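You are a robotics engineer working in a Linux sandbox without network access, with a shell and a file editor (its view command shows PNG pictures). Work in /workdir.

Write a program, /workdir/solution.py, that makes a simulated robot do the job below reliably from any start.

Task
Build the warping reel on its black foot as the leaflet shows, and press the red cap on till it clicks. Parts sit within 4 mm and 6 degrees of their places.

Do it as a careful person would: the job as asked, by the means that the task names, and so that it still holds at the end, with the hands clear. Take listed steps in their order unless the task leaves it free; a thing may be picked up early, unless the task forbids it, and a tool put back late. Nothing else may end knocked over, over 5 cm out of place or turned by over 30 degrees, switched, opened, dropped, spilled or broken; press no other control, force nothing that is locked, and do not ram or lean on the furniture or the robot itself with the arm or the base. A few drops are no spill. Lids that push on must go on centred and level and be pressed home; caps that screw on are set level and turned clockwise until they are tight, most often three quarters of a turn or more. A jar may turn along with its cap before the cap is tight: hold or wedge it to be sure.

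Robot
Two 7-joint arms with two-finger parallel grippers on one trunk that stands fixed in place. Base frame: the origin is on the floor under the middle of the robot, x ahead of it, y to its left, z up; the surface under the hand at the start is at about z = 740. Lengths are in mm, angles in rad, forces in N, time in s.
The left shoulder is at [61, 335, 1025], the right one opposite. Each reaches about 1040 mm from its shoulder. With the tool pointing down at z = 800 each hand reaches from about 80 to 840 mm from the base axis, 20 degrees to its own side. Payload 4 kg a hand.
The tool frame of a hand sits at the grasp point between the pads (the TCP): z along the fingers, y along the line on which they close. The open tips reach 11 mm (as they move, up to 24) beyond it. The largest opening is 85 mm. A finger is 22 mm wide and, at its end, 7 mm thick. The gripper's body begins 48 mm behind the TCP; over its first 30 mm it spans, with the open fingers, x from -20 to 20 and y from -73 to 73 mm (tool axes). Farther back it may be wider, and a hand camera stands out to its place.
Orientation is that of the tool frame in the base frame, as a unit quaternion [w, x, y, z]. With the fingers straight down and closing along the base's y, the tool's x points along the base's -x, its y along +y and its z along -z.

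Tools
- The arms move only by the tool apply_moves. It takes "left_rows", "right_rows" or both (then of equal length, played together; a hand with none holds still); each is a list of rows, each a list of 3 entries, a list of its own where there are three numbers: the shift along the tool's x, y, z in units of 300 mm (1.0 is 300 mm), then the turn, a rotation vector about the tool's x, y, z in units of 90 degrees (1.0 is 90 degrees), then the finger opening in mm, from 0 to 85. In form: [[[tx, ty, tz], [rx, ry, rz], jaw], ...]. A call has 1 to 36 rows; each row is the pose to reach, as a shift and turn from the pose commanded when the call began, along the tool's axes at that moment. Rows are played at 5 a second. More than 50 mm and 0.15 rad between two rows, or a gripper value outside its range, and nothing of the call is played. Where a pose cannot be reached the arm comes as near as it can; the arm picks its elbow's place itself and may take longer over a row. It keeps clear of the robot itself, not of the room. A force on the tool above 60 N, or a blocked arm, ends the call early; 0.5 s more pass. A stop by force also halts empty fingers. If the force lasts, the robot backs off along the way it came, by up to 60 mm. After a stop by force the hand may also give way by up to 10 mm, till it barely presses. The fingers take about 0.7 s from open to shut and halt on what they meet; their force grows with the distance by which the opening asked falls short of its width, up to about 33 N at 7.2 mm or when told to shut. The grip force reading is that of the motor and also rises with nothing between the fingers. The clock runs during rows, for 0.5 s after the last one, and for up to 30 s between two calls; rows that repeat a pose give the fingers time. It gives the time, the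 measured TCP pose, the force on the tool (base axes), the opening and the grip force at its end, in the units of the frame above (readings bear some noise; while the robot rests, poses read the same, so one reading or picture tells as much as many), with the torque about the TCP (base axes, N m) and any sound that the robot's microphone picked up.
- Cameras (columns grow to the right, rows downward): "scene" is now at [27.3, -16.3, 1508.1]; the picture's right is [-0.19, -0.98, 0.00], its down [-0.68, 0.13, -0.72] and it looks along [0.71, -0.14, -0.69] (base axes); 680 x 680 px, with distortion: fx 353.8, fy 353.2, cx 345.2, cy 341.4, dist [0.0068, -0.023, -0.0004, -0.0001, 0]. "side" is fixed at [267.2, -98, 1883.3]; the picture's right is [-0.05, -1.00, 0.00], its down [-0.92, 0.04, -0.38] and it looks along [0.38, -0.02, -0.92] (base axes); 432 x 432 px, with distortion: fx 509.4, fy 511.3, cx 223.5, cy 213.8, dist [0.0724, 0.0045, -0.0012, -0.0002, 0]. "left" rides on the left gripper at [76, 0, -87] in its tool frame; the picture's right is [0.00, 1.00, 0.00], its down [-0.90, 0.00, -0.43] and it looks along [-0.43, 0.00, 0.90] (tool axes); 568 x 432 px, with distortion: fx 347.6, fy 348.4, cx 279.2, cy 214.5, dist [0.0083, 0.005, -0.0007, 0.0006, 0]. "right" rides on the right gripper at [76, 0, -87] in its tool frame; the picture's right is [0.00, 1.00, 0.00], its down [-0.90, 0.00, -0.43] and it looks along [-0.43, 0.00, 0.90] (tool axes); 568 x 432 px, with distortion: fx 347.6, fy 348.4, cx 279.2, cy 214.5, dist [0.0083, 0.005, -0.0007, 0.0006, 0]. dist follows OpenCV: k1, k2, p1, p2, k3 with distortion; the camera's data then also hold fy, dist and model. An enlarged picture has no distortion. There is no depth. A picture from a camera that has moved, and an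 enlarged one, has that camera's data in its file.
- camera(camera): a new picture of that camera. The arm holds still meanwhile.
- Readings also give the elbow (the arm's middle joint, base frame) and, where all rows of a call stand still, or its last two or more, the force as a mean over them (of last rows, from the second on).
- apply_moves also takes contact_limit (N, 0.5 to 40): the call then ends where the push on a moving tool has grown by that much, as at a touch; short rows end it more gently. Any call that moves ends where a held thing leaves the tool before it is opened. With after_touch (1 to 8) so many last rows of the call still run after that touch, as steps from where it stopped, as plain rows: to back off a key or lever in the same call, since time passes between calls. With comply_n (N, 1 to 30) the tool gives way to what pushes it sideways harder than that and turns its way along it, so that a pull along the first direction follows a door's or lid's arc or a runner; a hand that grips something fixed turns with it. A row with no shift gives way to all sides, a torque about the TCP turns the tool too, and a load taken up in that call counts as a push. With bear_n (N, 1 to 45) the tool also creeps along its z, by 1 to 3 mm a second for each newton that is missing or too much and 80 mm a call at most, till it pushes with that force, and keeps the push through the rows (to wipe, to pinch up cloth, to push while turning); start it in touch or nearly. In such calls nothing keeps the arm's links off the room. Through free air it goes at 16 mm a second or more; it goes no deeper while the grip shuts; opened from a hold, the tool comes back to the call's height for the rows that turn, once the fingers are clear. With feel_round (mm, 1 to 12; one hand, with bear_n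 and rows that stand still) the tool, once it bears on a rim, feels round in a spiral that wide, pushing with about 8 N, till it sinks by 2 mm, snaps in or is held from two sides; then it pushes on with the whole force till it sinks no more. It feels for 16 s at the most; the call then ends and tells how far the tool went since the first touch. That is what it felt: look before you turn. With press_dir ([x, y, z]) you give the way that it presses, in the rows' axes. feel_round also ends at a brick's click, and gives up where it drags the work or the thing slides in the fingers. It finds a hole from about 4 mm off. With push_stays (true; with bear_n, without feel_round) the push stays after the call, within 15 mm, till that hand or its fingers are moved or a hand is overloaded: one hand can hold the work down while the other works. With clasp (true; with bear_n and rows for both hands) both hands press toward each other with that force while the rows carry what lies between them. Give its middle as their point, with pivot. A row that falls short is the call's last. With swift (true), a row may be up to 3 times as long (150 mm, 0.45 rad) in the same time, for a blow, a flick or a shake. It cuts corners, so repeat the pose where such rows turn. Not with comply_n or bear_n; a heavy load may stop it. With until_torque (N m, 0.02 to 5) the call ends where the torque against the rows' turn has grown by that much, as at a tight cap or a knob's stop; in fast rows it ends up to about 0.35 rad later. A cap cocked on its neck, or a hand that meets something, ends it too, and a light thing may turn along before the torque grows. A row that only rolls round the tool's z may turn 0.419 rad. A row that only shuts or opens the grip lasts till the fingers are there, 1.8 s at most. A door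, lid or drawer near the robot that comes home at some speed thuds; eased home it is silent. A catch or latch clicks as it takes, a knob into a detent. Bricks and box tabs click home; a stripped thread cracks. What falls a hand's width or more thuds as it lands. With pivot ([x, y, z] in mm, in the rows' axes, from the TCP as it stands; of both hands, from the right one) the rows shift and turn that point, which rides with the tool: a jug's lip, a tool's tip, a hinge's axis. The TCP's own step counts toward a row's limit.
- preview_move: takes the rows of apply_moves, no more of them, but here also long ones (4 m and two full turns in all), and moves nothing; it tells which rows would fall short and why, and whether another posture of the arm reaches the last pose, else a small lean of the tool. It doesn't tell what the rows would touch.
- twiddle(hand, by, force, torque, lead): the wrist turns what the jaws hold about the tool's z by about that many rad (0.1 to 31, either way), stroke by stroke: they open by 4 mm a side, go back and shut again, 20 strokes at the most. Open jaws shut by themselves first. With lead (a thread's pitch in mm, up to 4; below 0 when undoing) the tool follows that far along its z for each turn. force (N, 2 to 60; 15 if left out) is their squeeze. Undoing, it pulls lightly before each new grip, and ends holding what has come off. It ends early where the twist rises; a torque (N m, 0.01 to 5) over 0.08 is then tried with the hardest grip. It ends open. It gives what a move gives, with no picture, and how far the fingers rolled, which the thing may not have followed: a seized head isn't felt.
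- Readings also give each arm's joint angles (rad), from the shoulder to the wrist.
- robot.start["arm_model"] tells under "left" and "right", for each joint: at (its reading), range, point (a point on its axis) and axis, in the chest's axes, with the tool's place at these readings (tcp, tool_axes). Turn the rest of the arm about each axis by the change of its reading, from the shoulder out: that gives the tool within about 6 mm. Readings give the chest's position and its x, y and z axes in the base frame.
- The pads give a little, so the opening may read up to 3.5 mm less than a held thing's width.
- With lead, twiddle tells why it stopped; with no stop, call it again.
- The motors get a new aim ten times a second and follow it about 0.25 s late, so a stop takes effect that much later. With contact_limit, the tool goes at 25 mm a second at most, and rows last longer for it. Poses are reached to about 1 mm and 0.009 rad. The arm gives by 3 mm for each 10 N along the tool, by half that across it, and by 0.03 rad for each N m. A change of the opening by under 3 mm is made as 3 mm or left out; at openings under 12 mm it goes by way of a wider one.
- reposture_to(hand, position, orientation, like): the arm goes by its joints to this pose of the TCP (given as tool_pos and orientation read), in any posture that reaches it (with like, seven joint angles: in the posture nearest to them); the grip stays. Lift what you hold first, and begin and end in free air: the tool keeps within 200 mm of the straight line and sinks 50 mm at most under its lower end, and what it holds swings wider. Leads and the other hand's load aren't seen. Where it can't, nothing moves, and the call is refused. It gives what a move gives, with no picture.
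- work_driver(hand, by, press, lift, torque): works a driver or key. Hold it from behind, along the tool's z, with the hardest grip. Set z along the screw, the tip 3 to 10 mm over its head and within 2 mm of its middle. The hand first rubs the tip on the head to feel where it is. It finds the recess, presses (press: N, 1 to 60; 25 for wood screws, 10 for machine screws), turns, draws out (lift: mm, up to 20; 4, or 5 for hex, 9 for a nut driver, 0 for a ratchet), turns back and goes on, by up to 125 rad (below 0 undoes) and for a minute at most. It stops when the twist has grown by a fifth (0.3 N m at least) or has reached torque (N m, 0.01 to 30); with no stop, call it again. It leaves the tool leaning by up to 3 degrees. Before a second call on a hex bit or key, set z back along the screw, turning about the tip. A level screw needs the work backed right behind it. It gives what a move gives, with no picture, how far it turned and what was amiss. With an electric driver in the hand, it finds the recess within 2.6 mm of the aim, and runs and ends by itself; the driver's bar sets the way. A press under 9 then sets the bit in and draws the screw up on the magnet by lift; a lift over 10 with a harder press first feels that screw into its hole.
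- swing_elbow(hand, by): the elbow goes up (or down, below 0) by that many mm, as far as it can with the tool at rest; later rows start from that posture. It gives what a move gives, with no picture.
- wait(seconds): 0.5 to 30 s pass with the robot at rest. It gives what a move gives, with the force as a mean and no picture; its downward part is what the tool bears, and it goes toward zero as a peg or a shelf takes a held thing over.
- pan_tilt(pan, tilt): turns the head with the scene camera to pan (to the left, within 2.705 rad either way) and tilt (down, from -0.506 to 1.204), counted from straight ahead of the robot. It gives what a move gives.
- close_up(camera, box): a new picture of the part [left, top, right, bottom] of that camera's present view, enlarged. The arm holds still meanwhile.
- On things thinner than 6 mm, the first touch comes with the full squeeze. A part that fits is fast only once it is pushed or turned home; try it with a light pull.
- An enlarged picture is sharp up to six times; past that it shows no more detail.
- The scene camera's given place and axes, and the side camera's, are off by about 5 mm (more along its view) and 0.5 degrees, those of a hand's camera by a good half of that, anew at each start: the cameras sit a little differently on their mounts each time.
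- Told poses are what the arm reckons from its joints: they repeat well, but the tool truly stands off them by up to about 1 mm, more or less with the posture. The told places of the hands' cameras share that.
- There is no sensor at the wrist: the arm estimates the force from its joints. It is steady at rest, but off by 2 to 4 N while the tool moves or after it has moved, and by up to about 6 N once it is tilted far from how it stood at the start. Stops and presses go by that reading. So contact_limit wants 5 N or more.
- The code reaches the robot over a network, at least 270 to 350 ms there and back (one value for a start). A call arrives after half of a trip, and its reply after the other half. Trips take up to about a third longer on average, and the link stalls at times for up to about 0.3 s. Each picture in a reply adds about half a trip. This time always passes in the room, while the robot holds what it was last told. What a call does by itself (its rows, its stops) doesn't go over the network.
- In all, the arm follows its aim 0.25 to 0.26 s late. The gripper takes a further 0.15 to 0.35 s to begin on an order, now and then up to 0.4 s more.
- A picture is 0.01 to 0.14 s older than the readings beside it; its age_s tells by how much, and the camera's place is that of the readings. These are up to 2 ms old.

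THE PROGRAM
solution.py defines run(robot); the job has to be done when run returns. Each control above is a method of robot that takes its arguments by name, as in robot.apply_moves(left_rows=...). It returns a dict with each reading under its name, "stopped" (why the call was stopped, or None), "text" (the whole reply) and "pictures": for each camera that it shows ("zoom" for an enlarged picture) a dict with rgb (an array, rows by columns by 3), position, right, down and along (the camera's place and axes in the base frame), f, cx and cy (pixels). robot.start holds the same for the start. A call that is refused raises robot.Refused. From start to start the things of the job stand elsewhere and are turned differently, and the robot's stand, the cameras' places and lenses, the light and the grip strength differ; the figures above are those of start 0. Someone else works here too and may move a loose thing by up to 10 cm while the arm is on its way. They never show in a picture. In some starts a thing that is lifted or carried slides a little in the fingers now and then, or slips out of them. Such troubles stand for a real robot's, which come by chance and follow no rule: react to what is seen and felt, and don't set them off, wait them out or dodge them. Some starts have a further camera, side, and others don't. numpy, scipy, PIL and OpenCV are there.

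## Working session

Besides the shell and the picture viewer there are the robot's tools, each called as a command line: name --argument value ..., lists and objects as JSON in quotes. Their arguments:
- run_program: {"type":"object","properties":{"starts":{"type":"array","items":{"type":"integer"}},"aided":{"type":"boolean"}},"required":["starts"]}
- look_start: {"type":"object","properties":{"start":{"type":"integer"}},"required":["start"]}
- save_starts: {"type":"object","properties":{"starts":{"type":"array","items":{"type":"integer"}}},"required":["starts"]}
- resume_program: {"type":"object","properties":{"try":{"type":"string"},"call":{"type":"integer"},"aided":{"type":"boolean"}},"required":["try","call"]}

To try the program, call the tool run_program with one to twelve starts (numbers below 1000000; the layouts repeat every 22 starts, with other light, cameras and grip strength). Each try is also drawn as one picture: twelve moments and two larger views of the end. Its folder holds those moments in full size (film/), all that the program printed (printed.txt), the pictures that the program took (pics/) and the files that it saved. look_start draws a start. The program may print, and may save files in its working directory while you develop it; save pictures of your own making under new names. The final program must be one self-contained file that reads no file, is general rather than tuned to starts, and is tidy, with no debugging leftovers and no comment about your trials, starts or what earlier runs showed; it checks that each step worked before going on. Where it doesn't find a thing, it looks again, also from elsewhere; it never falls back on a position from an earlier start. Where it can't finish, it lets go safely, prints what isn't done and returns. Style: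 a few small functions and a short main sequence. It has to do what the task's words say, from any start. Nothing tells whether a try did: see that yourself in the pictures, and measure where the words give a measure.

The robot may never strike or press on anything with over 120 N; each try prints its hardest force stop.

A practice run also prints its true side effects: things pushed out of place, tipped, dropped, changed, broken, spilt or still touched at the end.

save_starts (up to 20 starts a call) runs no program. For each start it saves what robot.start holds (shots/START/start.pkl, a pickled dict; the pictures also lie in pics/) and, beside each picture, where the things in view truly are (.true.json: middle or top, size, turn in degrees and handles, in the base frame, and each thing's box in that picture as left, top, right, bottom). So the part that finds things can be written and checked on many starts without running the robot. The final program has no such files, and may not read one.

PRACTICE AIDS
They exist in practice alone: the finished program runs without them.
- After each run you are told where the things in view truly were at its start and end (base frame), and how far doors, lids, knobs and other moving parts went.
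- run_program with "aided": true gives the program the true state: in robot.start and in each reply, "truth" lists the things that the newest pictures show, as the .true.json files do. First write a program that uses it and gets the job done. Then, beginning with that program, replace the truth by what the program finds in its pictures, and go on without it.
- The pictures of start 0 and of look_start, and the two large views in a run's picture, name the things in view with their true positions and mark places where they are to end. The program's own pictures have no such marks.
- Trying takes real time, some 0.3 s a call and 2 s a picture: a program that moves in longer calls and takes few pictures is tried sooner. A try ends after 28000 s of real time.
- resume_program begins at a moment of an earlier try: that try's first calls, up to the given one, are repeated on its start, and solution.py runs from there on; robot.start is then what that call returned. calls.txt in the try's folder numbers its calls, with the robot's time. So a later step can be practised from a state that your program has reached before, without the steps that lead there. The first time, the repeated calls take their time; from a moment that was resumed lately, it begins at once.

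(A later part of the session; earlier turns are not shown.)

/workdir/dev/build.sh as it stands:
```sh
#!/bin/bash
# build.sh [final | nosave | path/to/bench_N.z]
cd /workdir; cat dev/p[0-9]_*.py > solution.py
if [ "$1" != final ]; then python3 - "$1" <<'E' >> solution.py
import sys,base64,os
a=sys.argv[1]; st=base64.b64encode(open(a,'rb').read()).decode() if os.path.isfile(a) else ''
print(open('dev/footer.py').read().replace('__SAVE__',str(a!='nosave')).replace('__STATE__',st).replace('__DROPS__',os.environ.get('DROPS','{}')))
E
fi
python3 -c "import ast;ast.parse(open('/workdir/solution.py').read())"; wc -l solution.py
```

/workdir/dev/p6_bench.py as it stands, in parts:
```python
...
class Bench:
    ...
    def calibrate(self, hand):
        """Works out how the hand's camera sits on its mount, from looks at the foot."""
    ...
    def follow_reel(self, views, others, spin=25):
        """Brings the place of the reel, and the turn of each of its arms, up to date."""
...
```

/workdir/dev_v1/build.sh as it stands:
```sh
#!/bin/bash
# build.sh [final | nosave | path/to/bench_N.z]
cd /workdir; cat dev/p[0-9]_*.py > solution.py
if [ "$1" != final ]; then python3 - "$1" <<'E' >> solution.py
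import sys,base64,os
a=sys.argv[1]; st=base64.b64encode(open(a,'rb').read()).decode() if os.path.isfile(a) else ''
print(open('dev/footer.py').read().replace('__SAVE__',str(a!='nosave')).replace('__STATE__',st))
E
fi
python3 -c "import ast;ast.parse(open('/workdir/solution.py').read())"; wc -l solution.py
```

```bash
cd /workdir; cat > dev/brief.sh <<'E'
grep "^\[" runs/$1*/printed.txt | grep -v "      stave \[\|   rack \[\|scan 1 \|SAVED\|fit follow_reel.*True\|fit calibrate.*True\|fit inspect\|seated?.* 0.0$\|travel \| FEEL\|TAKE" | sed 's/ \[[-0-9., ]*\]$//; s/stopped in row/row/; s/: the force on the tool changed.*/ force/; s/; the commanded.*//' | cut -c1-150
E
bash dev/brief.sh 017 | grep -v "fit take\|   cross arm \["
```

```text
[25s #6] fixtures foot [693.6, -5.4, 740.0] yaw -0.0 lean [0.0, 0.0] x [859.3, -122.4, 740.0] yaw -0.6 lean
[25s #7]    CPU scan 1.8
[25s #7]       bearing ring [641.9, -242.3, 751.0] yaw -0.0 lean [-0.0, 0.0] False 0.9
[25s #7]       cap [628.8, -397.6, 751.0] yaw 0.0 lean [0.0, 0.0] False 0.61
[52s #15] calib left [-1.36 -0.01  4.06] [-0.08 -0.07 -0.01] foot [695.2, -1.0, 740.0] yaw 0.0 lean
[82s #24] calib right [-0.22  1.9   3.13] [-0.19 -0.05 -0.05] foot [695.2, -2.7, 740.0] yaw 0.0 lean
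[96s #27]    CPU scan 2.3
[96s #27]       bearing ring [642.0, -242.5, 751.0] yaw -0.0 lean [-0.0, 0.0] False 0.91
[96s #27]       cap [628.8, -397.6, 751.0] yaw 0.0 lean [0.0, 0.0] False 0.59
[109s #32] scan 2 bearing ring sure
[109s #32]       bearing ring [644.9, -241.0, 751.3] yaw 90.0 lean [0.7, 0.2] True 0.9
[125s #41] took right 52.4 at [639.2, -245.6, 813.8] head 33 tilt 54
[131s #44] held bearing ring [650.2, -34.0, 959.3] yaw 89.6 lean [-0.4, 0.1] moved [ 0.6 -0.2 -0.3] [-0.2 -0.3  0. ] 0.95
[131s #44]    fit measure_seat x [695.4, -2.6, 740.0] yaw -0.0 lean [-0.0, 0.0] True 0.64
[131s #44] seat [695.4  -2.6 770. ] at [643.2, -37.9, 976.9] head 33 tilt 55
[140s #50] over: off [5.000e-01 1.000e-01 1.839e+02]
[155s #55] lowered: True off [ 0.2 -0.1  0.6]
[159s #58]    seated? bearing ring [695.5, -2.7, 770.5] yaw 90.0 lean [0.1, 0.1] 0.87 0.62
[174s #64] scan 2 cross arm sure
[174s #64]    CPU scan 6.3
[193s #72] took left 25.8 at [659.1, 155.4, 818.3] head -4 tilt 35
[201s #75] held cross arm [723.9, 5.2, 960.9] yaw -75.1 lean [0.8, -2.1] moved [-0.1  0.8 -2.7] [ 2.1  0.9 -0.3] 0.89
[201s #75]    fit measure_seat x [695.2, -1.4, 740.0] yaw -0.0 lean [0.0, -0.0] True 0.66
[201s #75] seat [695.2  -1.4 783. ] at [710.0, 55.8, 981.9] head -75 tilt 35
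[205s #77] over: off
[220s #82] lowered: True off [ 0.3  0.1 -0.7]
[223s #85]    seated? cross arm [695.9, -1.9, 782.6] yaw -74.9 lean [-0.5, 0.6] 0.8 1.0
[243s #94] took left 25.8 at [662.5, 211.5, 818.1] head -4 tilt 35
[250s #97] held cross arm [686.7, 28.9, 963.5] yaw 15.2 lean [-0.3, 0.2] DOWN moved [ 0.2  1.6 -0.1] [0.2 0.2 0.2] 0.92
[250s #97]    fit measure_seat x [695.1, -0.7, 740.1] yaw 0.0 lean [0.0, -0.0] True 0.68
[250s #97] seat [ 6.951e+02 -7.000e-01  7.830e+02] at [635.5, 13.5, 981.5] head 15 tilt 35
[256s #101] over: off [-2.00e-01  1.00e-01  1.76e+02]
[271s #106] lowered: True off [ 0.  -0.1  0.1]
[274s #109]    seated? cross arm [695.2, -1.1, 782.9] yaw 15.3 lean [0.5, 0.2] DOWN 0.79 1.0
[289s #115]    seated? stave [729.5, -110.4, 852.7] yaw 0.0 lean [1.9, 0.2] 0.38 0.07
[289s #115] scan 2 stave sure
[304s #123] took right 17.9 at [706.6, -280.1, 919.4] head -2 tilt 28
[309s #126] held stave [706.7, -118.6, 882.7] yaw 14.7 lean [0.0, -0.0] moved [ 0.4  0.1 -0.3] [ 0.1  0.1 -0. ] 0.71
[309s #126]    fit measure_seat x [725.4, -113.5, 783.1] yaw -74.5 lean [-0.0, 0.0] True 0.75
[309s #126] seat [ 725.4 -113.5  852. ] at [703.2, -119.4, 932.9] head 13 tilt 28
[318s #132] over: off
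[321s #133] lowered: True off [-0.  -0.5 -1.6]
[325s #136]    seated? stave [725.2, -114.0, 852.2] yaw 15.0 lean [0.0, -0.5] 0.76 1.0
[345s #147] took right 17.5 at [764.6, -280.1, 919.6] head 11 tilt 28
[358s #151] held stave [650.4, 94.1, 882.1] yaw 29.6 lean [-0.2, 0.1] moved [ 0.4 -0.7 -0.5] [0.1 0.  0. ] 0.68
[358s #151]    fit measure_seat x [664.8, 108.9, 783.8] yaw 105.4 lean [0.0, 0.0] True 0.66
[358s #151] seat [664.8 108.9 852. ] at [647.7, 93.1, 931.3] head 40 tilt 28
[367s #157] over: off
[370s #158] lowered: True off [ 0.5  0.  -1. ]
[374s #161]    seated? stave [666.9, 108.3, 852.6] yaw 30.0 lean [0.1, -0.1] 0.71 0.74
[398s #174] took right 17.9 at [707.5, -341.0, 919.7] head 5 tilt 28
[406s #177] held stave [789.9, 19.3, 882.4] yaw 14.7 lean [0.1, -0.2] moved [ 0.3 -0.2 -0. ] [ 0.2  0.1 -0. ] 0.72
[406s #177]    fit measure_seat x [807.1, 27.6, 784.4] yaw 15.2 lean [0.0, 0.0] True 0.7
[406s #177] seat [807.1  27.6 852. ] at [786.7, 18.5, 931.1] head 20 tilt 28
[415s #182] over: off
[418s #183] lowered: True off [ 0.   0.1 -1.5]
[422s #186]    seated? stave [806.7, 27.7, 852.0] yaw 15.0 lean [0.3, 0.1] 0.74 0.99
[441s #195] took right 17.9 at [765.1, -338.9, 919.7] head -7 tilt 28
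[448s #198] held stave [566.1, -43.1, 882.6] yaw 29.7 lean [-0.1, 0.4] moved [ 0.5 -0.6  0.4] [-0.2 -0.1  0. ] 0.65
[448s #198]    fit measure_seat x [584.2, -33.1, 783.0] yaw -164.6 lean [-0.0, 0.0] True 0.81
[448s #198] seat [584.2 -33.1 852. ] at [562.9, -43.4, 931.6] head 22 tilt 28
[457s #204] over: off
[461s #205] lowered: True off [ 0.3 -0.  -1.2]
[464s #208]    seated? stave [584.3, -33.6, 852.3] yaw 30.0 lean [0.2, -0.0] 0.69 1.0
[490s #220] took left 25.8 at [665.5, 267.3, 818.6] head -4 tilt 35
[498s #223] held cross arm [723.7, 4.5, 962.7] yaw -75.6 lean [0.7, 0.1] moved [ 0.  -0.2 -0.8] [-0.1  0.7 -0.4] 0.87
[498s #223]    fit measure_seat x [695.1, -1.5, 740.0] yaw -0.0 lean [0.0, -0.0] True 0.67
[498s #223] seat [695.1  -1.5 921. ] at [710.2, 56.1, 981.6] head -76 tilt 35
[507s #229] over: off
[512s #230] lowered: True off [ 0.2 -0.2 -1. ]
[515s #233]    seated? cross arm [695.2, -1.8, 920.9] yaw -75.5 lean [-0.0, -0.2] 0.82 1.0
[538s #246] took left 25.8 at [670.6, 322.3, 818.9] head -4 tilt 35
[546s #249] held cross arm [687.2, 28.2, 962.5] yaw 14.5 lean [0.6, -0.2] DOWN moved [ 0.4  1.1 -0.8] [-0.1 -0.7 -0.4] 0.91
[546s #249]    fit measure_seat x [694.9, -0.7, 740.1] yaw 0.0 lean [0.0, 0.0] True 0.76
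[546s #249] seat [ 6.949e+02 -7.000e-01  9.210e+02] at [636.0, 13.4, 981.9] head 15 tilt 35
[555s #255] over: off
[555s #256]    stopped: row 19 (left hand) force
[560s #257]    stopped: row 6 (left hand): it sank and bears again, or is held from two sides
[563s #257] lowered: True off [ 0.7  0.7 -0.4]
[566s #260]    seated? cross arm [695.6, -0.7, 921.3] yaw 15.4 lean [0.1, -0.1] DOWN 0.81 1.0
[584s #267] scan 2 cap sure
[584s #267]       cap [630.9, -397.0, 754.2] yaw -118.9 lean [-9.7, -42.5] True 0.8
[608s #278] took right 22.0 at [629.4, -404.4, 818.1] head -101 tilt 24
[621s #282] held cap [676.4, -9.3, 967.5] yaw 15.3 lean [-0.8, -1.2] moved [1.7 0.1 1.3] [ 1.3 -0.2  0. ] 0.72
[621s #282]    fit measure_seat x [694.9, -3.0, 740.0] yaw 0.0 lean [-0.0, -0.0] True 0.88
[621s #282] seat [694.9  -3.  941. ] at [668.6, -12.3, 984.2] head 26 tilt 20
[630s #288] over: off
[630s #289]    stopped: row 11 (right hand) force
[633s #289] lowered: True off [0.3 0.1 2.6]
[633s #290]    SOUND 'heard' snap ['heard: snap']
[652s #296] END wall 910 cpu 48
```

View /workdir/runs/017_start3/film.png

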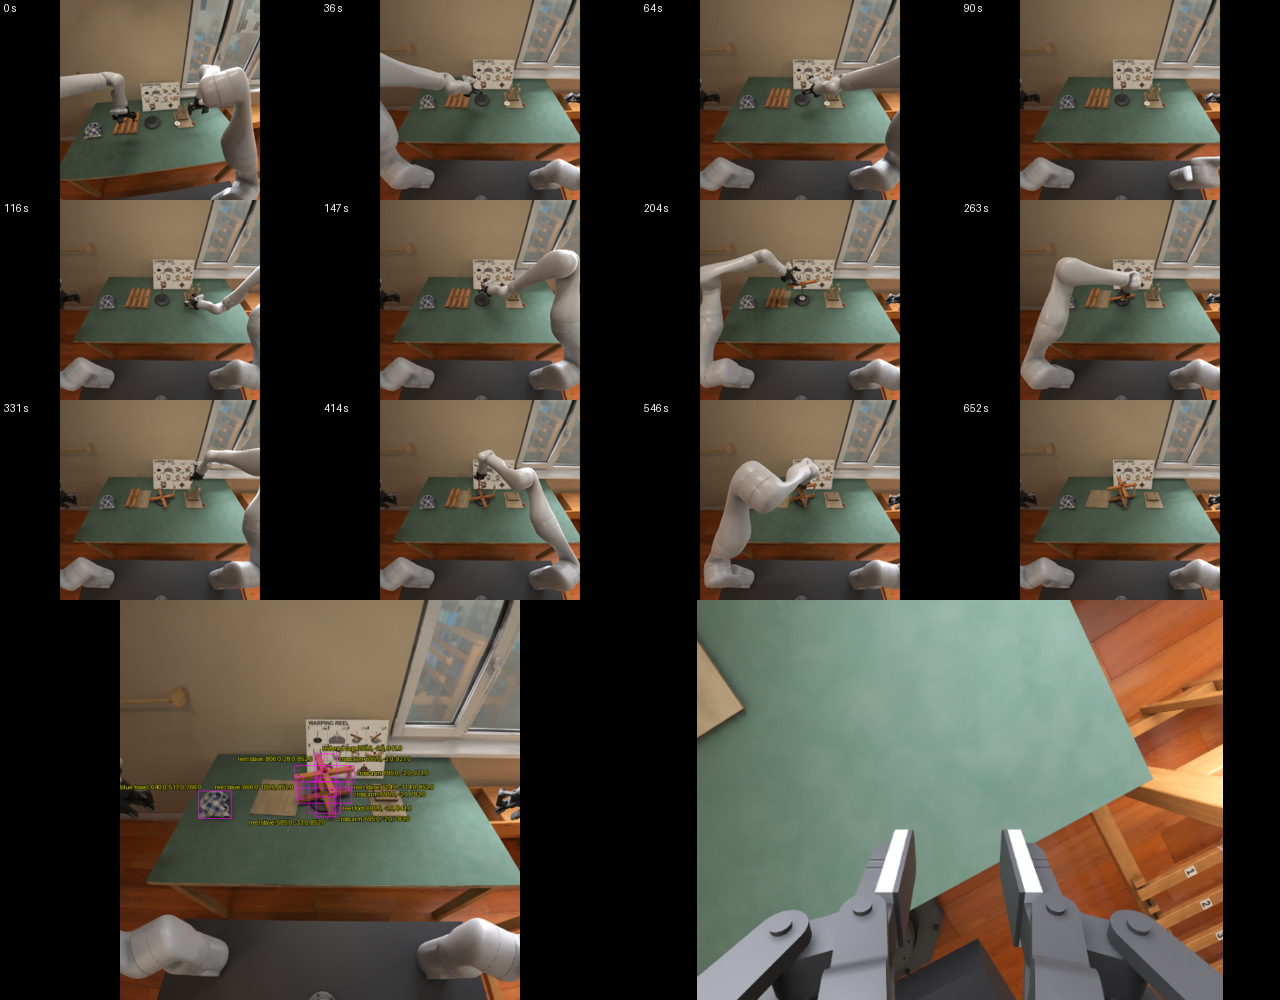

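```bash
cd /workdir; cp -r dev /tmp/dev_ok1; DROPS='{0:[0.55],1:[0.6],3:[0.35],4:[0.6],7:[0.5],9:[0.6]}' dev/build.sh
```

```text
1881 solution.py
```

run_program --starts '[4]' --aided true

```text
start 4: the program ran to its end; ended at 798 s after 340 calls; force stops 0; side effects: none; picture: runs/018_start4/film.png
truly, at the start (base frame, mm): reel foot middle [668.0, 32.0, 841.0], turned -169.0 degrees; cross arm middle [708.0, 211.0, 755.0], turned 4.0 degrees; cross arm middle [704.0, 267.0, 755.0], turned 4.0 degrees; cross arm middle [700.0, 323.0, 755.0], turned 4.0 degrees; cross arm middle [696.0, 379.0, 755.0], turned 4.0 degrees; reel stave middle [733.0, -242.0, 824.0], turned -101.0 degrees; reel stave middle [722.0, -301.0, 824.0], turned -101.0 degrees; reel stave middle [790.0, -253.0, 824.0], turned -101.0 degrees; reel stave middle [779.0, -312.0, 824.0], turned -101.0 degrees; white bearing ring middle [620.0, -218.0, 750.0], turned 111.0 degrees; red end cap middle [594.0, -327.0, 753.0], turned -116.0 degrees; stave rack middle [718.0, -270.0, 752.0], turned -101.0 degrees
truly, at the end (base frame, mm): reel foot middle [669.0, 32.0, 841.0], turned -169.0 degrees; cross arm middle [669.0, 33.0, 783.0], turned -68.0 degrees; cross arm middle [668.0, 32.0, 783.0], turned 22.0 degrees; cross arm middle [669.0, 32.0, 921.0], turned -68.0 degrees; cross arm middle [668.0, 32.0, 921.0], turned 23.0 degrees; reel stave middle [711.0, -74.0, 852.0], turned -79.0 degrees; reel stave middle [775.0, 76.0, 852.0], turned -56.0 degrees; reel stave middle [626.0, 139.0, 852.0], turned -90.0 degrees; reel stave middle [562.0, -12.0, 852.0], turned -98.0 degrees; white bearing ring middle [669.0, 32.0, 770.0], turned 173.0 degrees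; red end cap middle [669.0, 32.0, 941.0], turned -87.0 degrees; blue towel middle [640.0, 567.0, 766.0], its own corners [[584.0, 480.0, 749.0], [617.0, 535.0, 741.0], [675.0, 650.0, 741.0], [580.0, 530.0, 754.0]], 16% lying open
3, -0.88, 1.072, 1.501]
[662s #279] over: off [ 0.3 -0.4 38.6]
[667s #280] lowered: True off [ 0.3 -0.   0. ] [-1.8, 0.3, 3.6]
[671s #283]    seated? cross arm [668.9, 32.3, 921.8] yaw -67.8 lean [-0.1, 0.2] 0.87 0.51
[673s #284] SAVED 8 built
[673s #284] TAKE cross arm [695.5, 378.6, 755.9] yaw 4.2 lean [0.1, -0.1] DOWN at [642.6, 374.7, 774.0] head 4 tilt 35
[680s #286]    fit take cross arm [695.2, 378.3, 755.5] yaw 4.2 lean [0.1, -0.1] DOWN True 0.91
[691s #292] took left 25.8 at [641.6, 374.1, 818.7] head 4 tilt 35 [0.284, 0.724, 0.522, 2.011, -2.065, 0.34, 1.932]
[702s #294]    travel left [0.12, 0.5] now 0.56 [1.408, 0.998, 1.466, 1.429, -0.719, 1.007, -0.483]
[702s #296] held cross arm [656.0, 58.4, 963.7] yaw 22.4 lean [0.0, -0.2] DOWN moved [ 0.5 -0.4 -2.1] [-0.   0.   0.2] 0.9
[702s #296]    fit follow_reel foot [668.3, 31.1, 740.0] yaw -0.0 lean [-0.0, -0.0] True 0.74
[702s #296]    fit measure_seat x [668.4, 31.4, 740.1] yaw -0.0 lean [0.0, 0.0] True 0.78
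[702s #296] seat [668.4  31.4 921. ] at [606.3, 38.7, 984.4] head 22 tilt 35 [1.408, 0.998, 1.466, 1.429, -0.719, 1.007, -0.483]
[712s #302] over: off [-0.1 -0.7 38. ]
[717s #303] lowered: True off [ 0.2 -0.1 -1.3] [0.3, -2.3, 1.0]
[720s #306]    seated? cross arm [668.4, 31.5, 921.1] yaw 22.7 lean [0.3, 0.2] DOWN 0.88 0.73
[722s #307] SAVED 9 built
[739s #313]    fit inspect rack [716.7, -270.5, 740.0] yaw -10.4 lean [-0.0, -0.0] True 0.84
[739s #313] scan 2 cap sure
[739s #313]       cap [592.9, -327.3, 753.5] yaw 180.0 lean [-28.7, 3.0] True 0.82
[739s #313] TAKE cap [592.9, -327.3, 753.5] yaw 180.0 lean [-28.7, 3.0] at [578.4, -325.7, 766.8] head -6 tilt 49
[743s #315]    fit take cap [592.8, -327.4, 753.6] yaw -179.6 lean [-28.8, 2.8] True 0.79
[756s #322] took right 22.1 at [578.7, -325.7, 812.1] head -6 tilt 49 [-0.021, 0.77, -0.15, 2.384, -0.274, -0.885, 0.129]
[766s #326] held cap [647.8, 21.6, 963.7] yaw -149.8 lean [0.2, 1.5] moved [-1.1 -0.4 -0.8] [-1.6  0.1  0. ] 0.76
[766s #326]    fit follow_reel foot [667.1, 31.3, 740.0] yaw -0.0 lean [0.0, -0.0] True 0.85
[766s #326]    fit measure_seat x [666.9, 31.1, 740.0] yaw 0.0 lean [0.0, -0.0] True 0.88
[766s #326] seat [666.9  31.1 941. ] at [643.7, 19.6, 983.0] head 25 tilt 20 [0.901, 0.764, 0.737, 1.129, -0.564, 1.075, 0.215]
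[776s #332] over: off [ 0.3  0.  18. ]
[779s #333] lowered: True off [0.2 0.4 1.5] [-0.2, 0.0, 3.4]
[779s #334]    SOUND 'heard' snap ['heard: snap']
[788s #338] SAVED 10 built
[798s #340] END wall 1405 cpu 82
```

```bash
cd /workdir; bash dev/brief.sh 018 | grep -v "over: off\|fit measure_seat.*True\|\] seat \[" | sed -n '8,140p'
```

```text
[28s #7]       cap [588.5, -314.4, 751.0] yaw 0.0 lean [0.0, 0.0] False 0.76
[57s #15] calib left [-1.16  0.83 -4.16] [ 0.32 -0.25  0.07] foot [668.9, 31.5, 740.0] yaw 0.0 lean
[92s #25] calib right [-1.44  0.09 -1.87] [ 0.06 -0.02 -0.05] foot [667.3, 31.5, 740.0] yaw 0.0 lean
[105s #28]       cross arm [698.2, 271.1, 755.0] yaw 4.2 lean [-0.0, -0.0] DOWN False 0.85
[105s #28]       cross arm [691.1, 382.0, 755.0] yaw 4.1 lean [-0.0, 0.0] DOWN False 0.85
[105s #28]       cross arm [694.8, 326.4, 755.0] yaw 4.2 lean [0.0, 0.0] False 0.79
[105s #28]       cross arm [701.9, 215.9, 755.0] yaw 4.1 lean [0.0, 0.0] False 0.79
[105s #28]    CPU scan 2.6
[105s #28]       bearing ring [614.2, -208.1, 751.0] yaw -0.0 lean [-0.0, -0.0] False 0.87
[105s #28]       cap [588.7, -314.3, 751.0] yaw 0.0 lean [0.0, 0.0] False 0.73
[119s #33] scan 2 bearing ring sure
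[119s #33]       bearing ring [618.2, -219.1, 750.8] yaw 88.7 lean [-12.5, 2.3] True 0.92
[124s #35]    fit take bearing ring [618.6, -219.0, 751.0] yaw 88.8 lean [-12.5, 2.2] True 0.95
[135s #41] took right 52.4 at [607.3, -215.0, 811.9] head -25 tilt 67
[141s #44] held bearing ring [620.2, -0.6, 961.5] yaw 150.1 lean [1.2, 1.8] moved [-0.6 -0.6 -0.5] [-2.1  1.6  0.1] 0.94
[166s #55] lowered: True off [ 0.3 -0.2  0.7]
[171s #58]    seated? bearing ring [667.4, 31.6, 770.7] yaw 150.0 lean [-0.3, -0.1] 0.85 1.0
[191s #65] scan 2 cross arm sure
[191s #65]       cross arm [703.6, 266.5, 755.4] yaw 4.2 lean [0.2, -0.4] DOWN True 0.87
[191s #65]       cross arm [699.6, 322.7, 755.0] yaw 4.2 lean [-0.0, -1.5] True 0.85
[191s #65]       cross arm [695.5, 378.1, 755.9] yaw 4.2 lean [0.1, 1.2] DOWN True 0.83
[191s #65]       cross arm [707.8, 210.7, 755.1] yaw 4.2 lean [-0.2, 0.1] True 0.81
[191s #65]    CPU scan 6.0
[199s #67]    fit take cross arm [707.5, 210.7, 755.0] yaw 4.2 lean [-0.1, 0.0] True 0.84
[210s #73] took left 25.8 at [654.6, 206.0, 817.5] head 4 tilt 35
[217s #76] held cross arm [696.8, 42.2, 962.1] yaw -69.7 lean [0.1, -0.1] moved [ 0.3  0.1 -0.5] [0.1 0.1 0.3] 0.89
[241s #86] lowered: True off [-0.  -0.3 -0.2]
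[244s #89]    seated? cross arm [668.0, 31.5, 783.2] yaw -70.2 lean [0.1, -0.1] 0.79 0.93
[254s #92]    fit take cross arm [703.1, 266.5, 755.2] yaw 4.2 lean [0.1, -0.4] DOWN True 0.91
[270s #102] took left 25.8 at [649.7, 263.0, 818.0] head 4 tilt 35
[277s #105] held cross arm [660.0, 60.7, 962.4] yaw 20.3 lean [0.2, -0.4] DOWN moved [ 1.  -0.7 -0.5] [-0.6 -0.2  0.1] 0.92
[299s #116]    stopped: row 4 (left hand) force
[301s #117]    stopped: row 6 (left hand): it sank and bears again, or is held from two sides
[310s #118]    stopped: row 5 (left hand) force
[312s #119]    stopped: row 6 (left hand): it sank and bears again, or is held from two sides
[316s #120] lowered: True off [ 0.5 -0.1  1.3]
[320s #123]    seated? cross arm [668.1, 31.6, 783.8] yaw 20.8 lean [0.5, 0.1] DOWN 0.83 0.68
[329s #125] TROUBLE the left hand was held up on its way
[329s #126]       cross arm [695.7, 375.4, 755.0] yaw 4.1 lean [-0.0, 0.0] DOWN False 0.85
[329s #126]       cross arm [699.4, 319.9, 755.0] yaw 4.2 lean [0.0, 0.0] False 0.8
[329s #126]    CPU scan 2.2
[329s #126]       cap [593.3, -320.9, 751.0] yaw 0.0 lean [0.0, 0.0] False 0.74
[329s #126]    seated? stave [710.7, -79.2, 852.5] yaw 0.0 lean [4.3, -1.5] 0.45 0.1
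[340s #130]    seated? stave [714.5, -77.3, 853.3] yaw 0.1 lean [2.9, -2.5] 0.32 0.24
[340s #130] scan 2 stave sure
[344s #132]    fit take stave [731.7, -243.1, 824.5] yaw -10.4 lean [-0.1, -0.0] True 0.75
[355s #137] took right 18.0 at [729.4, -243.1, 918.7] head -6 tilt 28
[360s #140] held stave [687.0, -85.7, 883.1] yaw 14.8 lean [0.1, -0.1] moved [-0.  -0.3  0.6] [ 0.1  0.2 -0. ] 0.71
[373s #147] lowered: True off [ 0.3 -0.2 -1.9]
[377s #150]    seated? stave [707.9, -76.2, 851.9] yaw 15.0 lean [0.1, -0.1] 0.81 0.62
[383s #153]    fit take stave [788.9, -253.8, 824.7] yaw -10.4 lean [-0.0, -0.1] True 0.73
[393s #157] took right 18.0 at [786.0, -254.4, 919.7] head 8 tilt 28
[407s #161] held stave [606.6, 127.8, 882.7] yaw 15.0 lean [0.3, 0.1] moved [-0.3 -0.1  0.4] [ 0.  0. -0.] 0.74
[421s #168] lowered: True off [ 0.6 -0.2 -0.6]
[424s #171]    seated? stave [627.0, 137.2, 852.7] yaw 15.0 lean [-0.0, 0.6] 0.77 0.95
[432s #174]    fit take stave [720.6, -302.1, 824.4] yaw -10.4 lean [-0.0, -0.1] True 0.75
[443s #179] took right 17.7 at [717.8, -302.1, 919.2] head 2 tilt 28
[450s #182] held stave [756.0, 62.4, 883.2] yaw 15.0 lean [0.1, -0.1] moved [-0.2  0.1  0.3] [ 0.2  0.1 -0. ] 0.7
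[450s #182]    fit follow_reel foot [667.2, 30.9, 740.0] yaw 0.0 lean [0.0, 0.0] False 0.46
[450s #182]    fit follow_reel foot [692.2, 31.9, 740.0] yaw 0.0 lean [0.0, 0.0] False 0.32
[450s #182] TROUBLE the foot is not where it was
[450s #182] seat False at [753.4, 61.0, 932.3] head 27 tilt 28
[453s #185] held stave [756.0, 62.3, 883.3] yaw 15.0 lean [0.1, -0.0] moved [ 0. -0.  0.] [-0. -0. -0.] 0.69
[453s #185]    fit follow_reel foot [667.2, 30.9, 740.0] yaw 0.0 lean [0.0, 0.0] False 0.48
[453s #185]    fit follow_reel foot [692.2, 31.9, 740.0] yaw 0.0 lean [0.0, 0.0] False 0.35
[453s #185] TROUBLE the foot is not where it was
[453s #185] seat False at [753.4, 61.0, 932.4] head 27 tilt 28
[457s #188] held stave [756.0, 62.3, 883.3] yaw 15.0 lean [0.0, -0.0] moved [-0. -0. -0.] [-0. -0. -0.] 0.7
[457s #188]    fit follow_reel foot [667.2, 30.9, 740.0] yaw 0.0 lean [0.0, 0.0] False 0.48
[457s #188]    fit follow_reel foot [692.2, 31.9, 740.0] yaw 0.0 lean [0.0, 0.0] False 0.32
[457s #188] TROUBLE the foot is not where it was
[457s #188] seat False at [753.4, 61.0, 932.4] head 27 tilt 28
[465s #190] held stave [721.4, -302.2, 848.8] yaw -10.1 lean [-0.1, 0.1] moved [ 0.2 -0.4 -0.3] [-0.1 -0.  -0. ] 0.75
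[484s #199]       cross arm [695.8, 375.4, 755.0] yaw 4.1 lean [-0.0, 0.0] DOWN False 0.85
[484s #199]       cross arm [699.4, 319.8, 755.0] yaw 4.2 lean [0.0, 0.0] False 0.8
[484s #199]    CPU scan 2.1
[484s #199]       cap [593.4, -320.9, 751.0] yaw 0.0 lean [0.0, 0.0] False 0.73
[484s #199]    seated? stave [775.8, 75.0, 851.8] yaw 0.0 lean [1.5, 0.0] 0.29 0.16
[495s #203] scan 2 stave sure
[498s #205]    fit take stave [721.6, -302.2, 824.5] yaw -10.5 lean [-0.1, -0.0] True 0.75
[509s #210] took right 18.0 at [719.2, -302.1, 919.4] head -4 tilt 28
[516s #213] held stave [757.9, 59.1, 883.4] yaw 29.8 lean [0.1, -0.0] moved [-0.7  0.1  0.7] [-0.   0.1  0. ] 0.72
[529s #220] lowered: True off [ 0.1  0.1 -1.4]
[533s #223]    seated? stave [773.9, 70.8, 851.9] yaw 30.0 lean [0.3, 0.0] 0.83 0.75
[540s #226]    fit take stave [778.2, -312.5, 824.5] yaw -10.5 lean [-0.1, -0.1] True 0.74
[551s #231] took right 18.0 at [776.0, -312.9, 918.8] head 8 tilt 28
[559s #234] held stave [540.4, -22.3, 882.7] yaw 15.1 lean [-0.1, 0.1] moved [-0.5 -0.2  0.8] [-0.1 -0.1 -0. ] 0.69
[572s #241] lowered: True off [ 0.4 -0.4 -1.6]
[576s #244]    seated? stave [560.8, -12.2, 852.4] yaw 15.0 lean [0.0, 0.1] 0.81 0.68
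[590s #249] TROUBLE the left hand was held up on its way
[595s #250] TROUBLE the left hand was held up on its way
[595s #251]    seated? cross arm [663.2, 32.5, 796.9] yaw -62.4 lean [0.5, -0.9] 0.49 0.62
[595s #251]       cross arm [695.7, 375.5, 755.0] yaw 4.1 lean [-0.0, 0.0] DOWN False 0.85
[595s #251]       cross arm [699.4, 319.9, 755.0] yaw 4.2 lean [0.0, 0.0] False 0.8
[595s #251]    CPU scan 2.3
[595s #251]       cap [593.4, -321.0, 751.0] yaw 0.0 lean [0.0, 0.0] False 0.74
[606s #254] TROUBLE the left hand was held up on its way
[610s #255] TROUBLE the left hand was held up on its way
[610s #256]    seated? cross arm [667.1, 34.1, 798.9] yaw -60.3 lean [0.2, -0.2] 0.41 0.52
[610s #256]       cross arm [695.6, 375.5, 755.0] yaw 4.1 lean [-0.0, 0.0] DOWN False 0.85
[610s #256]       cross arm [699.3, 319.8, 755.0] yaw 4.2 lean [0.0, 0.0] False 0.8
[610s #256]    CPU scan 2.4
[610s #256]       cap [593.4, -321.0, 751.0] yaw 0.0 lean [0.0, 0.0] False 0.74
[622s #260]    seated? cross arm [666.0, 36.1, 800.1] yaw -72.6 lean [-0.2, 0.7] 0.5 0.92
[622s #260] scan 2 cross arm sure
[622s #260]       cross arm [695.5, 378.6, 755.9] yaw 4.2 lean [0.1, -0.1] DOWN True 0.88
[622s #260]       cross arm [699.6, 322.9, 755.2] yaw 4.2 lean [-0.2, -0.5] True 0.82
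[622s #260]    CPU scan 3.9
[628s #262]    fit take cross arm [699.3, 322.3, 755.0] yaw 4.1 lean [-0.1, -0.4] True 0.85
[642s #270] took left 25.8 at [646.3, 317.9, 818.2] head 4 tilt 35
[652s #273] held cross arm [694.4, 41.0, 964.9] yaw -68.1 lean [0.6, -0.3] moved [ 0.5  0.  -0.2] [0.2 0.6 0.1] 0.86
[667s #280] lowered: True off [ 0.3 -0.   0. ]
[671s #283]    seated? cross arm [668.9, 32.3, 921.8] yaw -67.8 lean [-0.1, 0.2] 0.87 0.51
[680s #286]    fit take cross arm [695.2, 378.3, 755.5] yaw 4.2 lean [0.1, -0.1] DOWN True 0.91
[691s #292] took left 25.8 at [641.6, 374.1, 818.7] head 4 tilt 35
[702s #296] held cross arm [656.0, 58.4, 963.7] yaw 22.4 lean [0.0, -0.2] DOWN moved [ 0.5 -0.4 -2.1] [-0.   0.   0.2] 0.9
[717s #303] lowered: True off [ 0.2 -0.1 -1.3]
[720s #306]    seated? cross arm [668.4, 31.5, 921.1] yaw 22.7 lean [0.3, 0.2] DOWN 0.88 0.73
[739s #313] scan 2 cap sure
[739s #313]       cap [592.9, -327.3, 753.5] yaw 180.0 lean [-28.7, 3.0] True 0.82
[743s #315]    fit take cap [592.8, -327.4, 753.6] yaw -179.6 lean [-28.8, 2.8] True 0.79
[756s #322] took right 22.1 at [578.7, -325.7, 812.1] head -6 tilt 49
[766s #326] held cap [647.8, 21.6, 963.7] yaw -149.8 lean [0.2, 1.5] moved [-1.1 -0.4 -0.8] [-1.6  0.1  0. ] 0.76
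[779s #333] lowered: True off [0.2 0.4 1.5]
[779s #334]    SOUND 'heard' snap ['heard: snap']
[798s #340] END wall 1405 cpu 82
```

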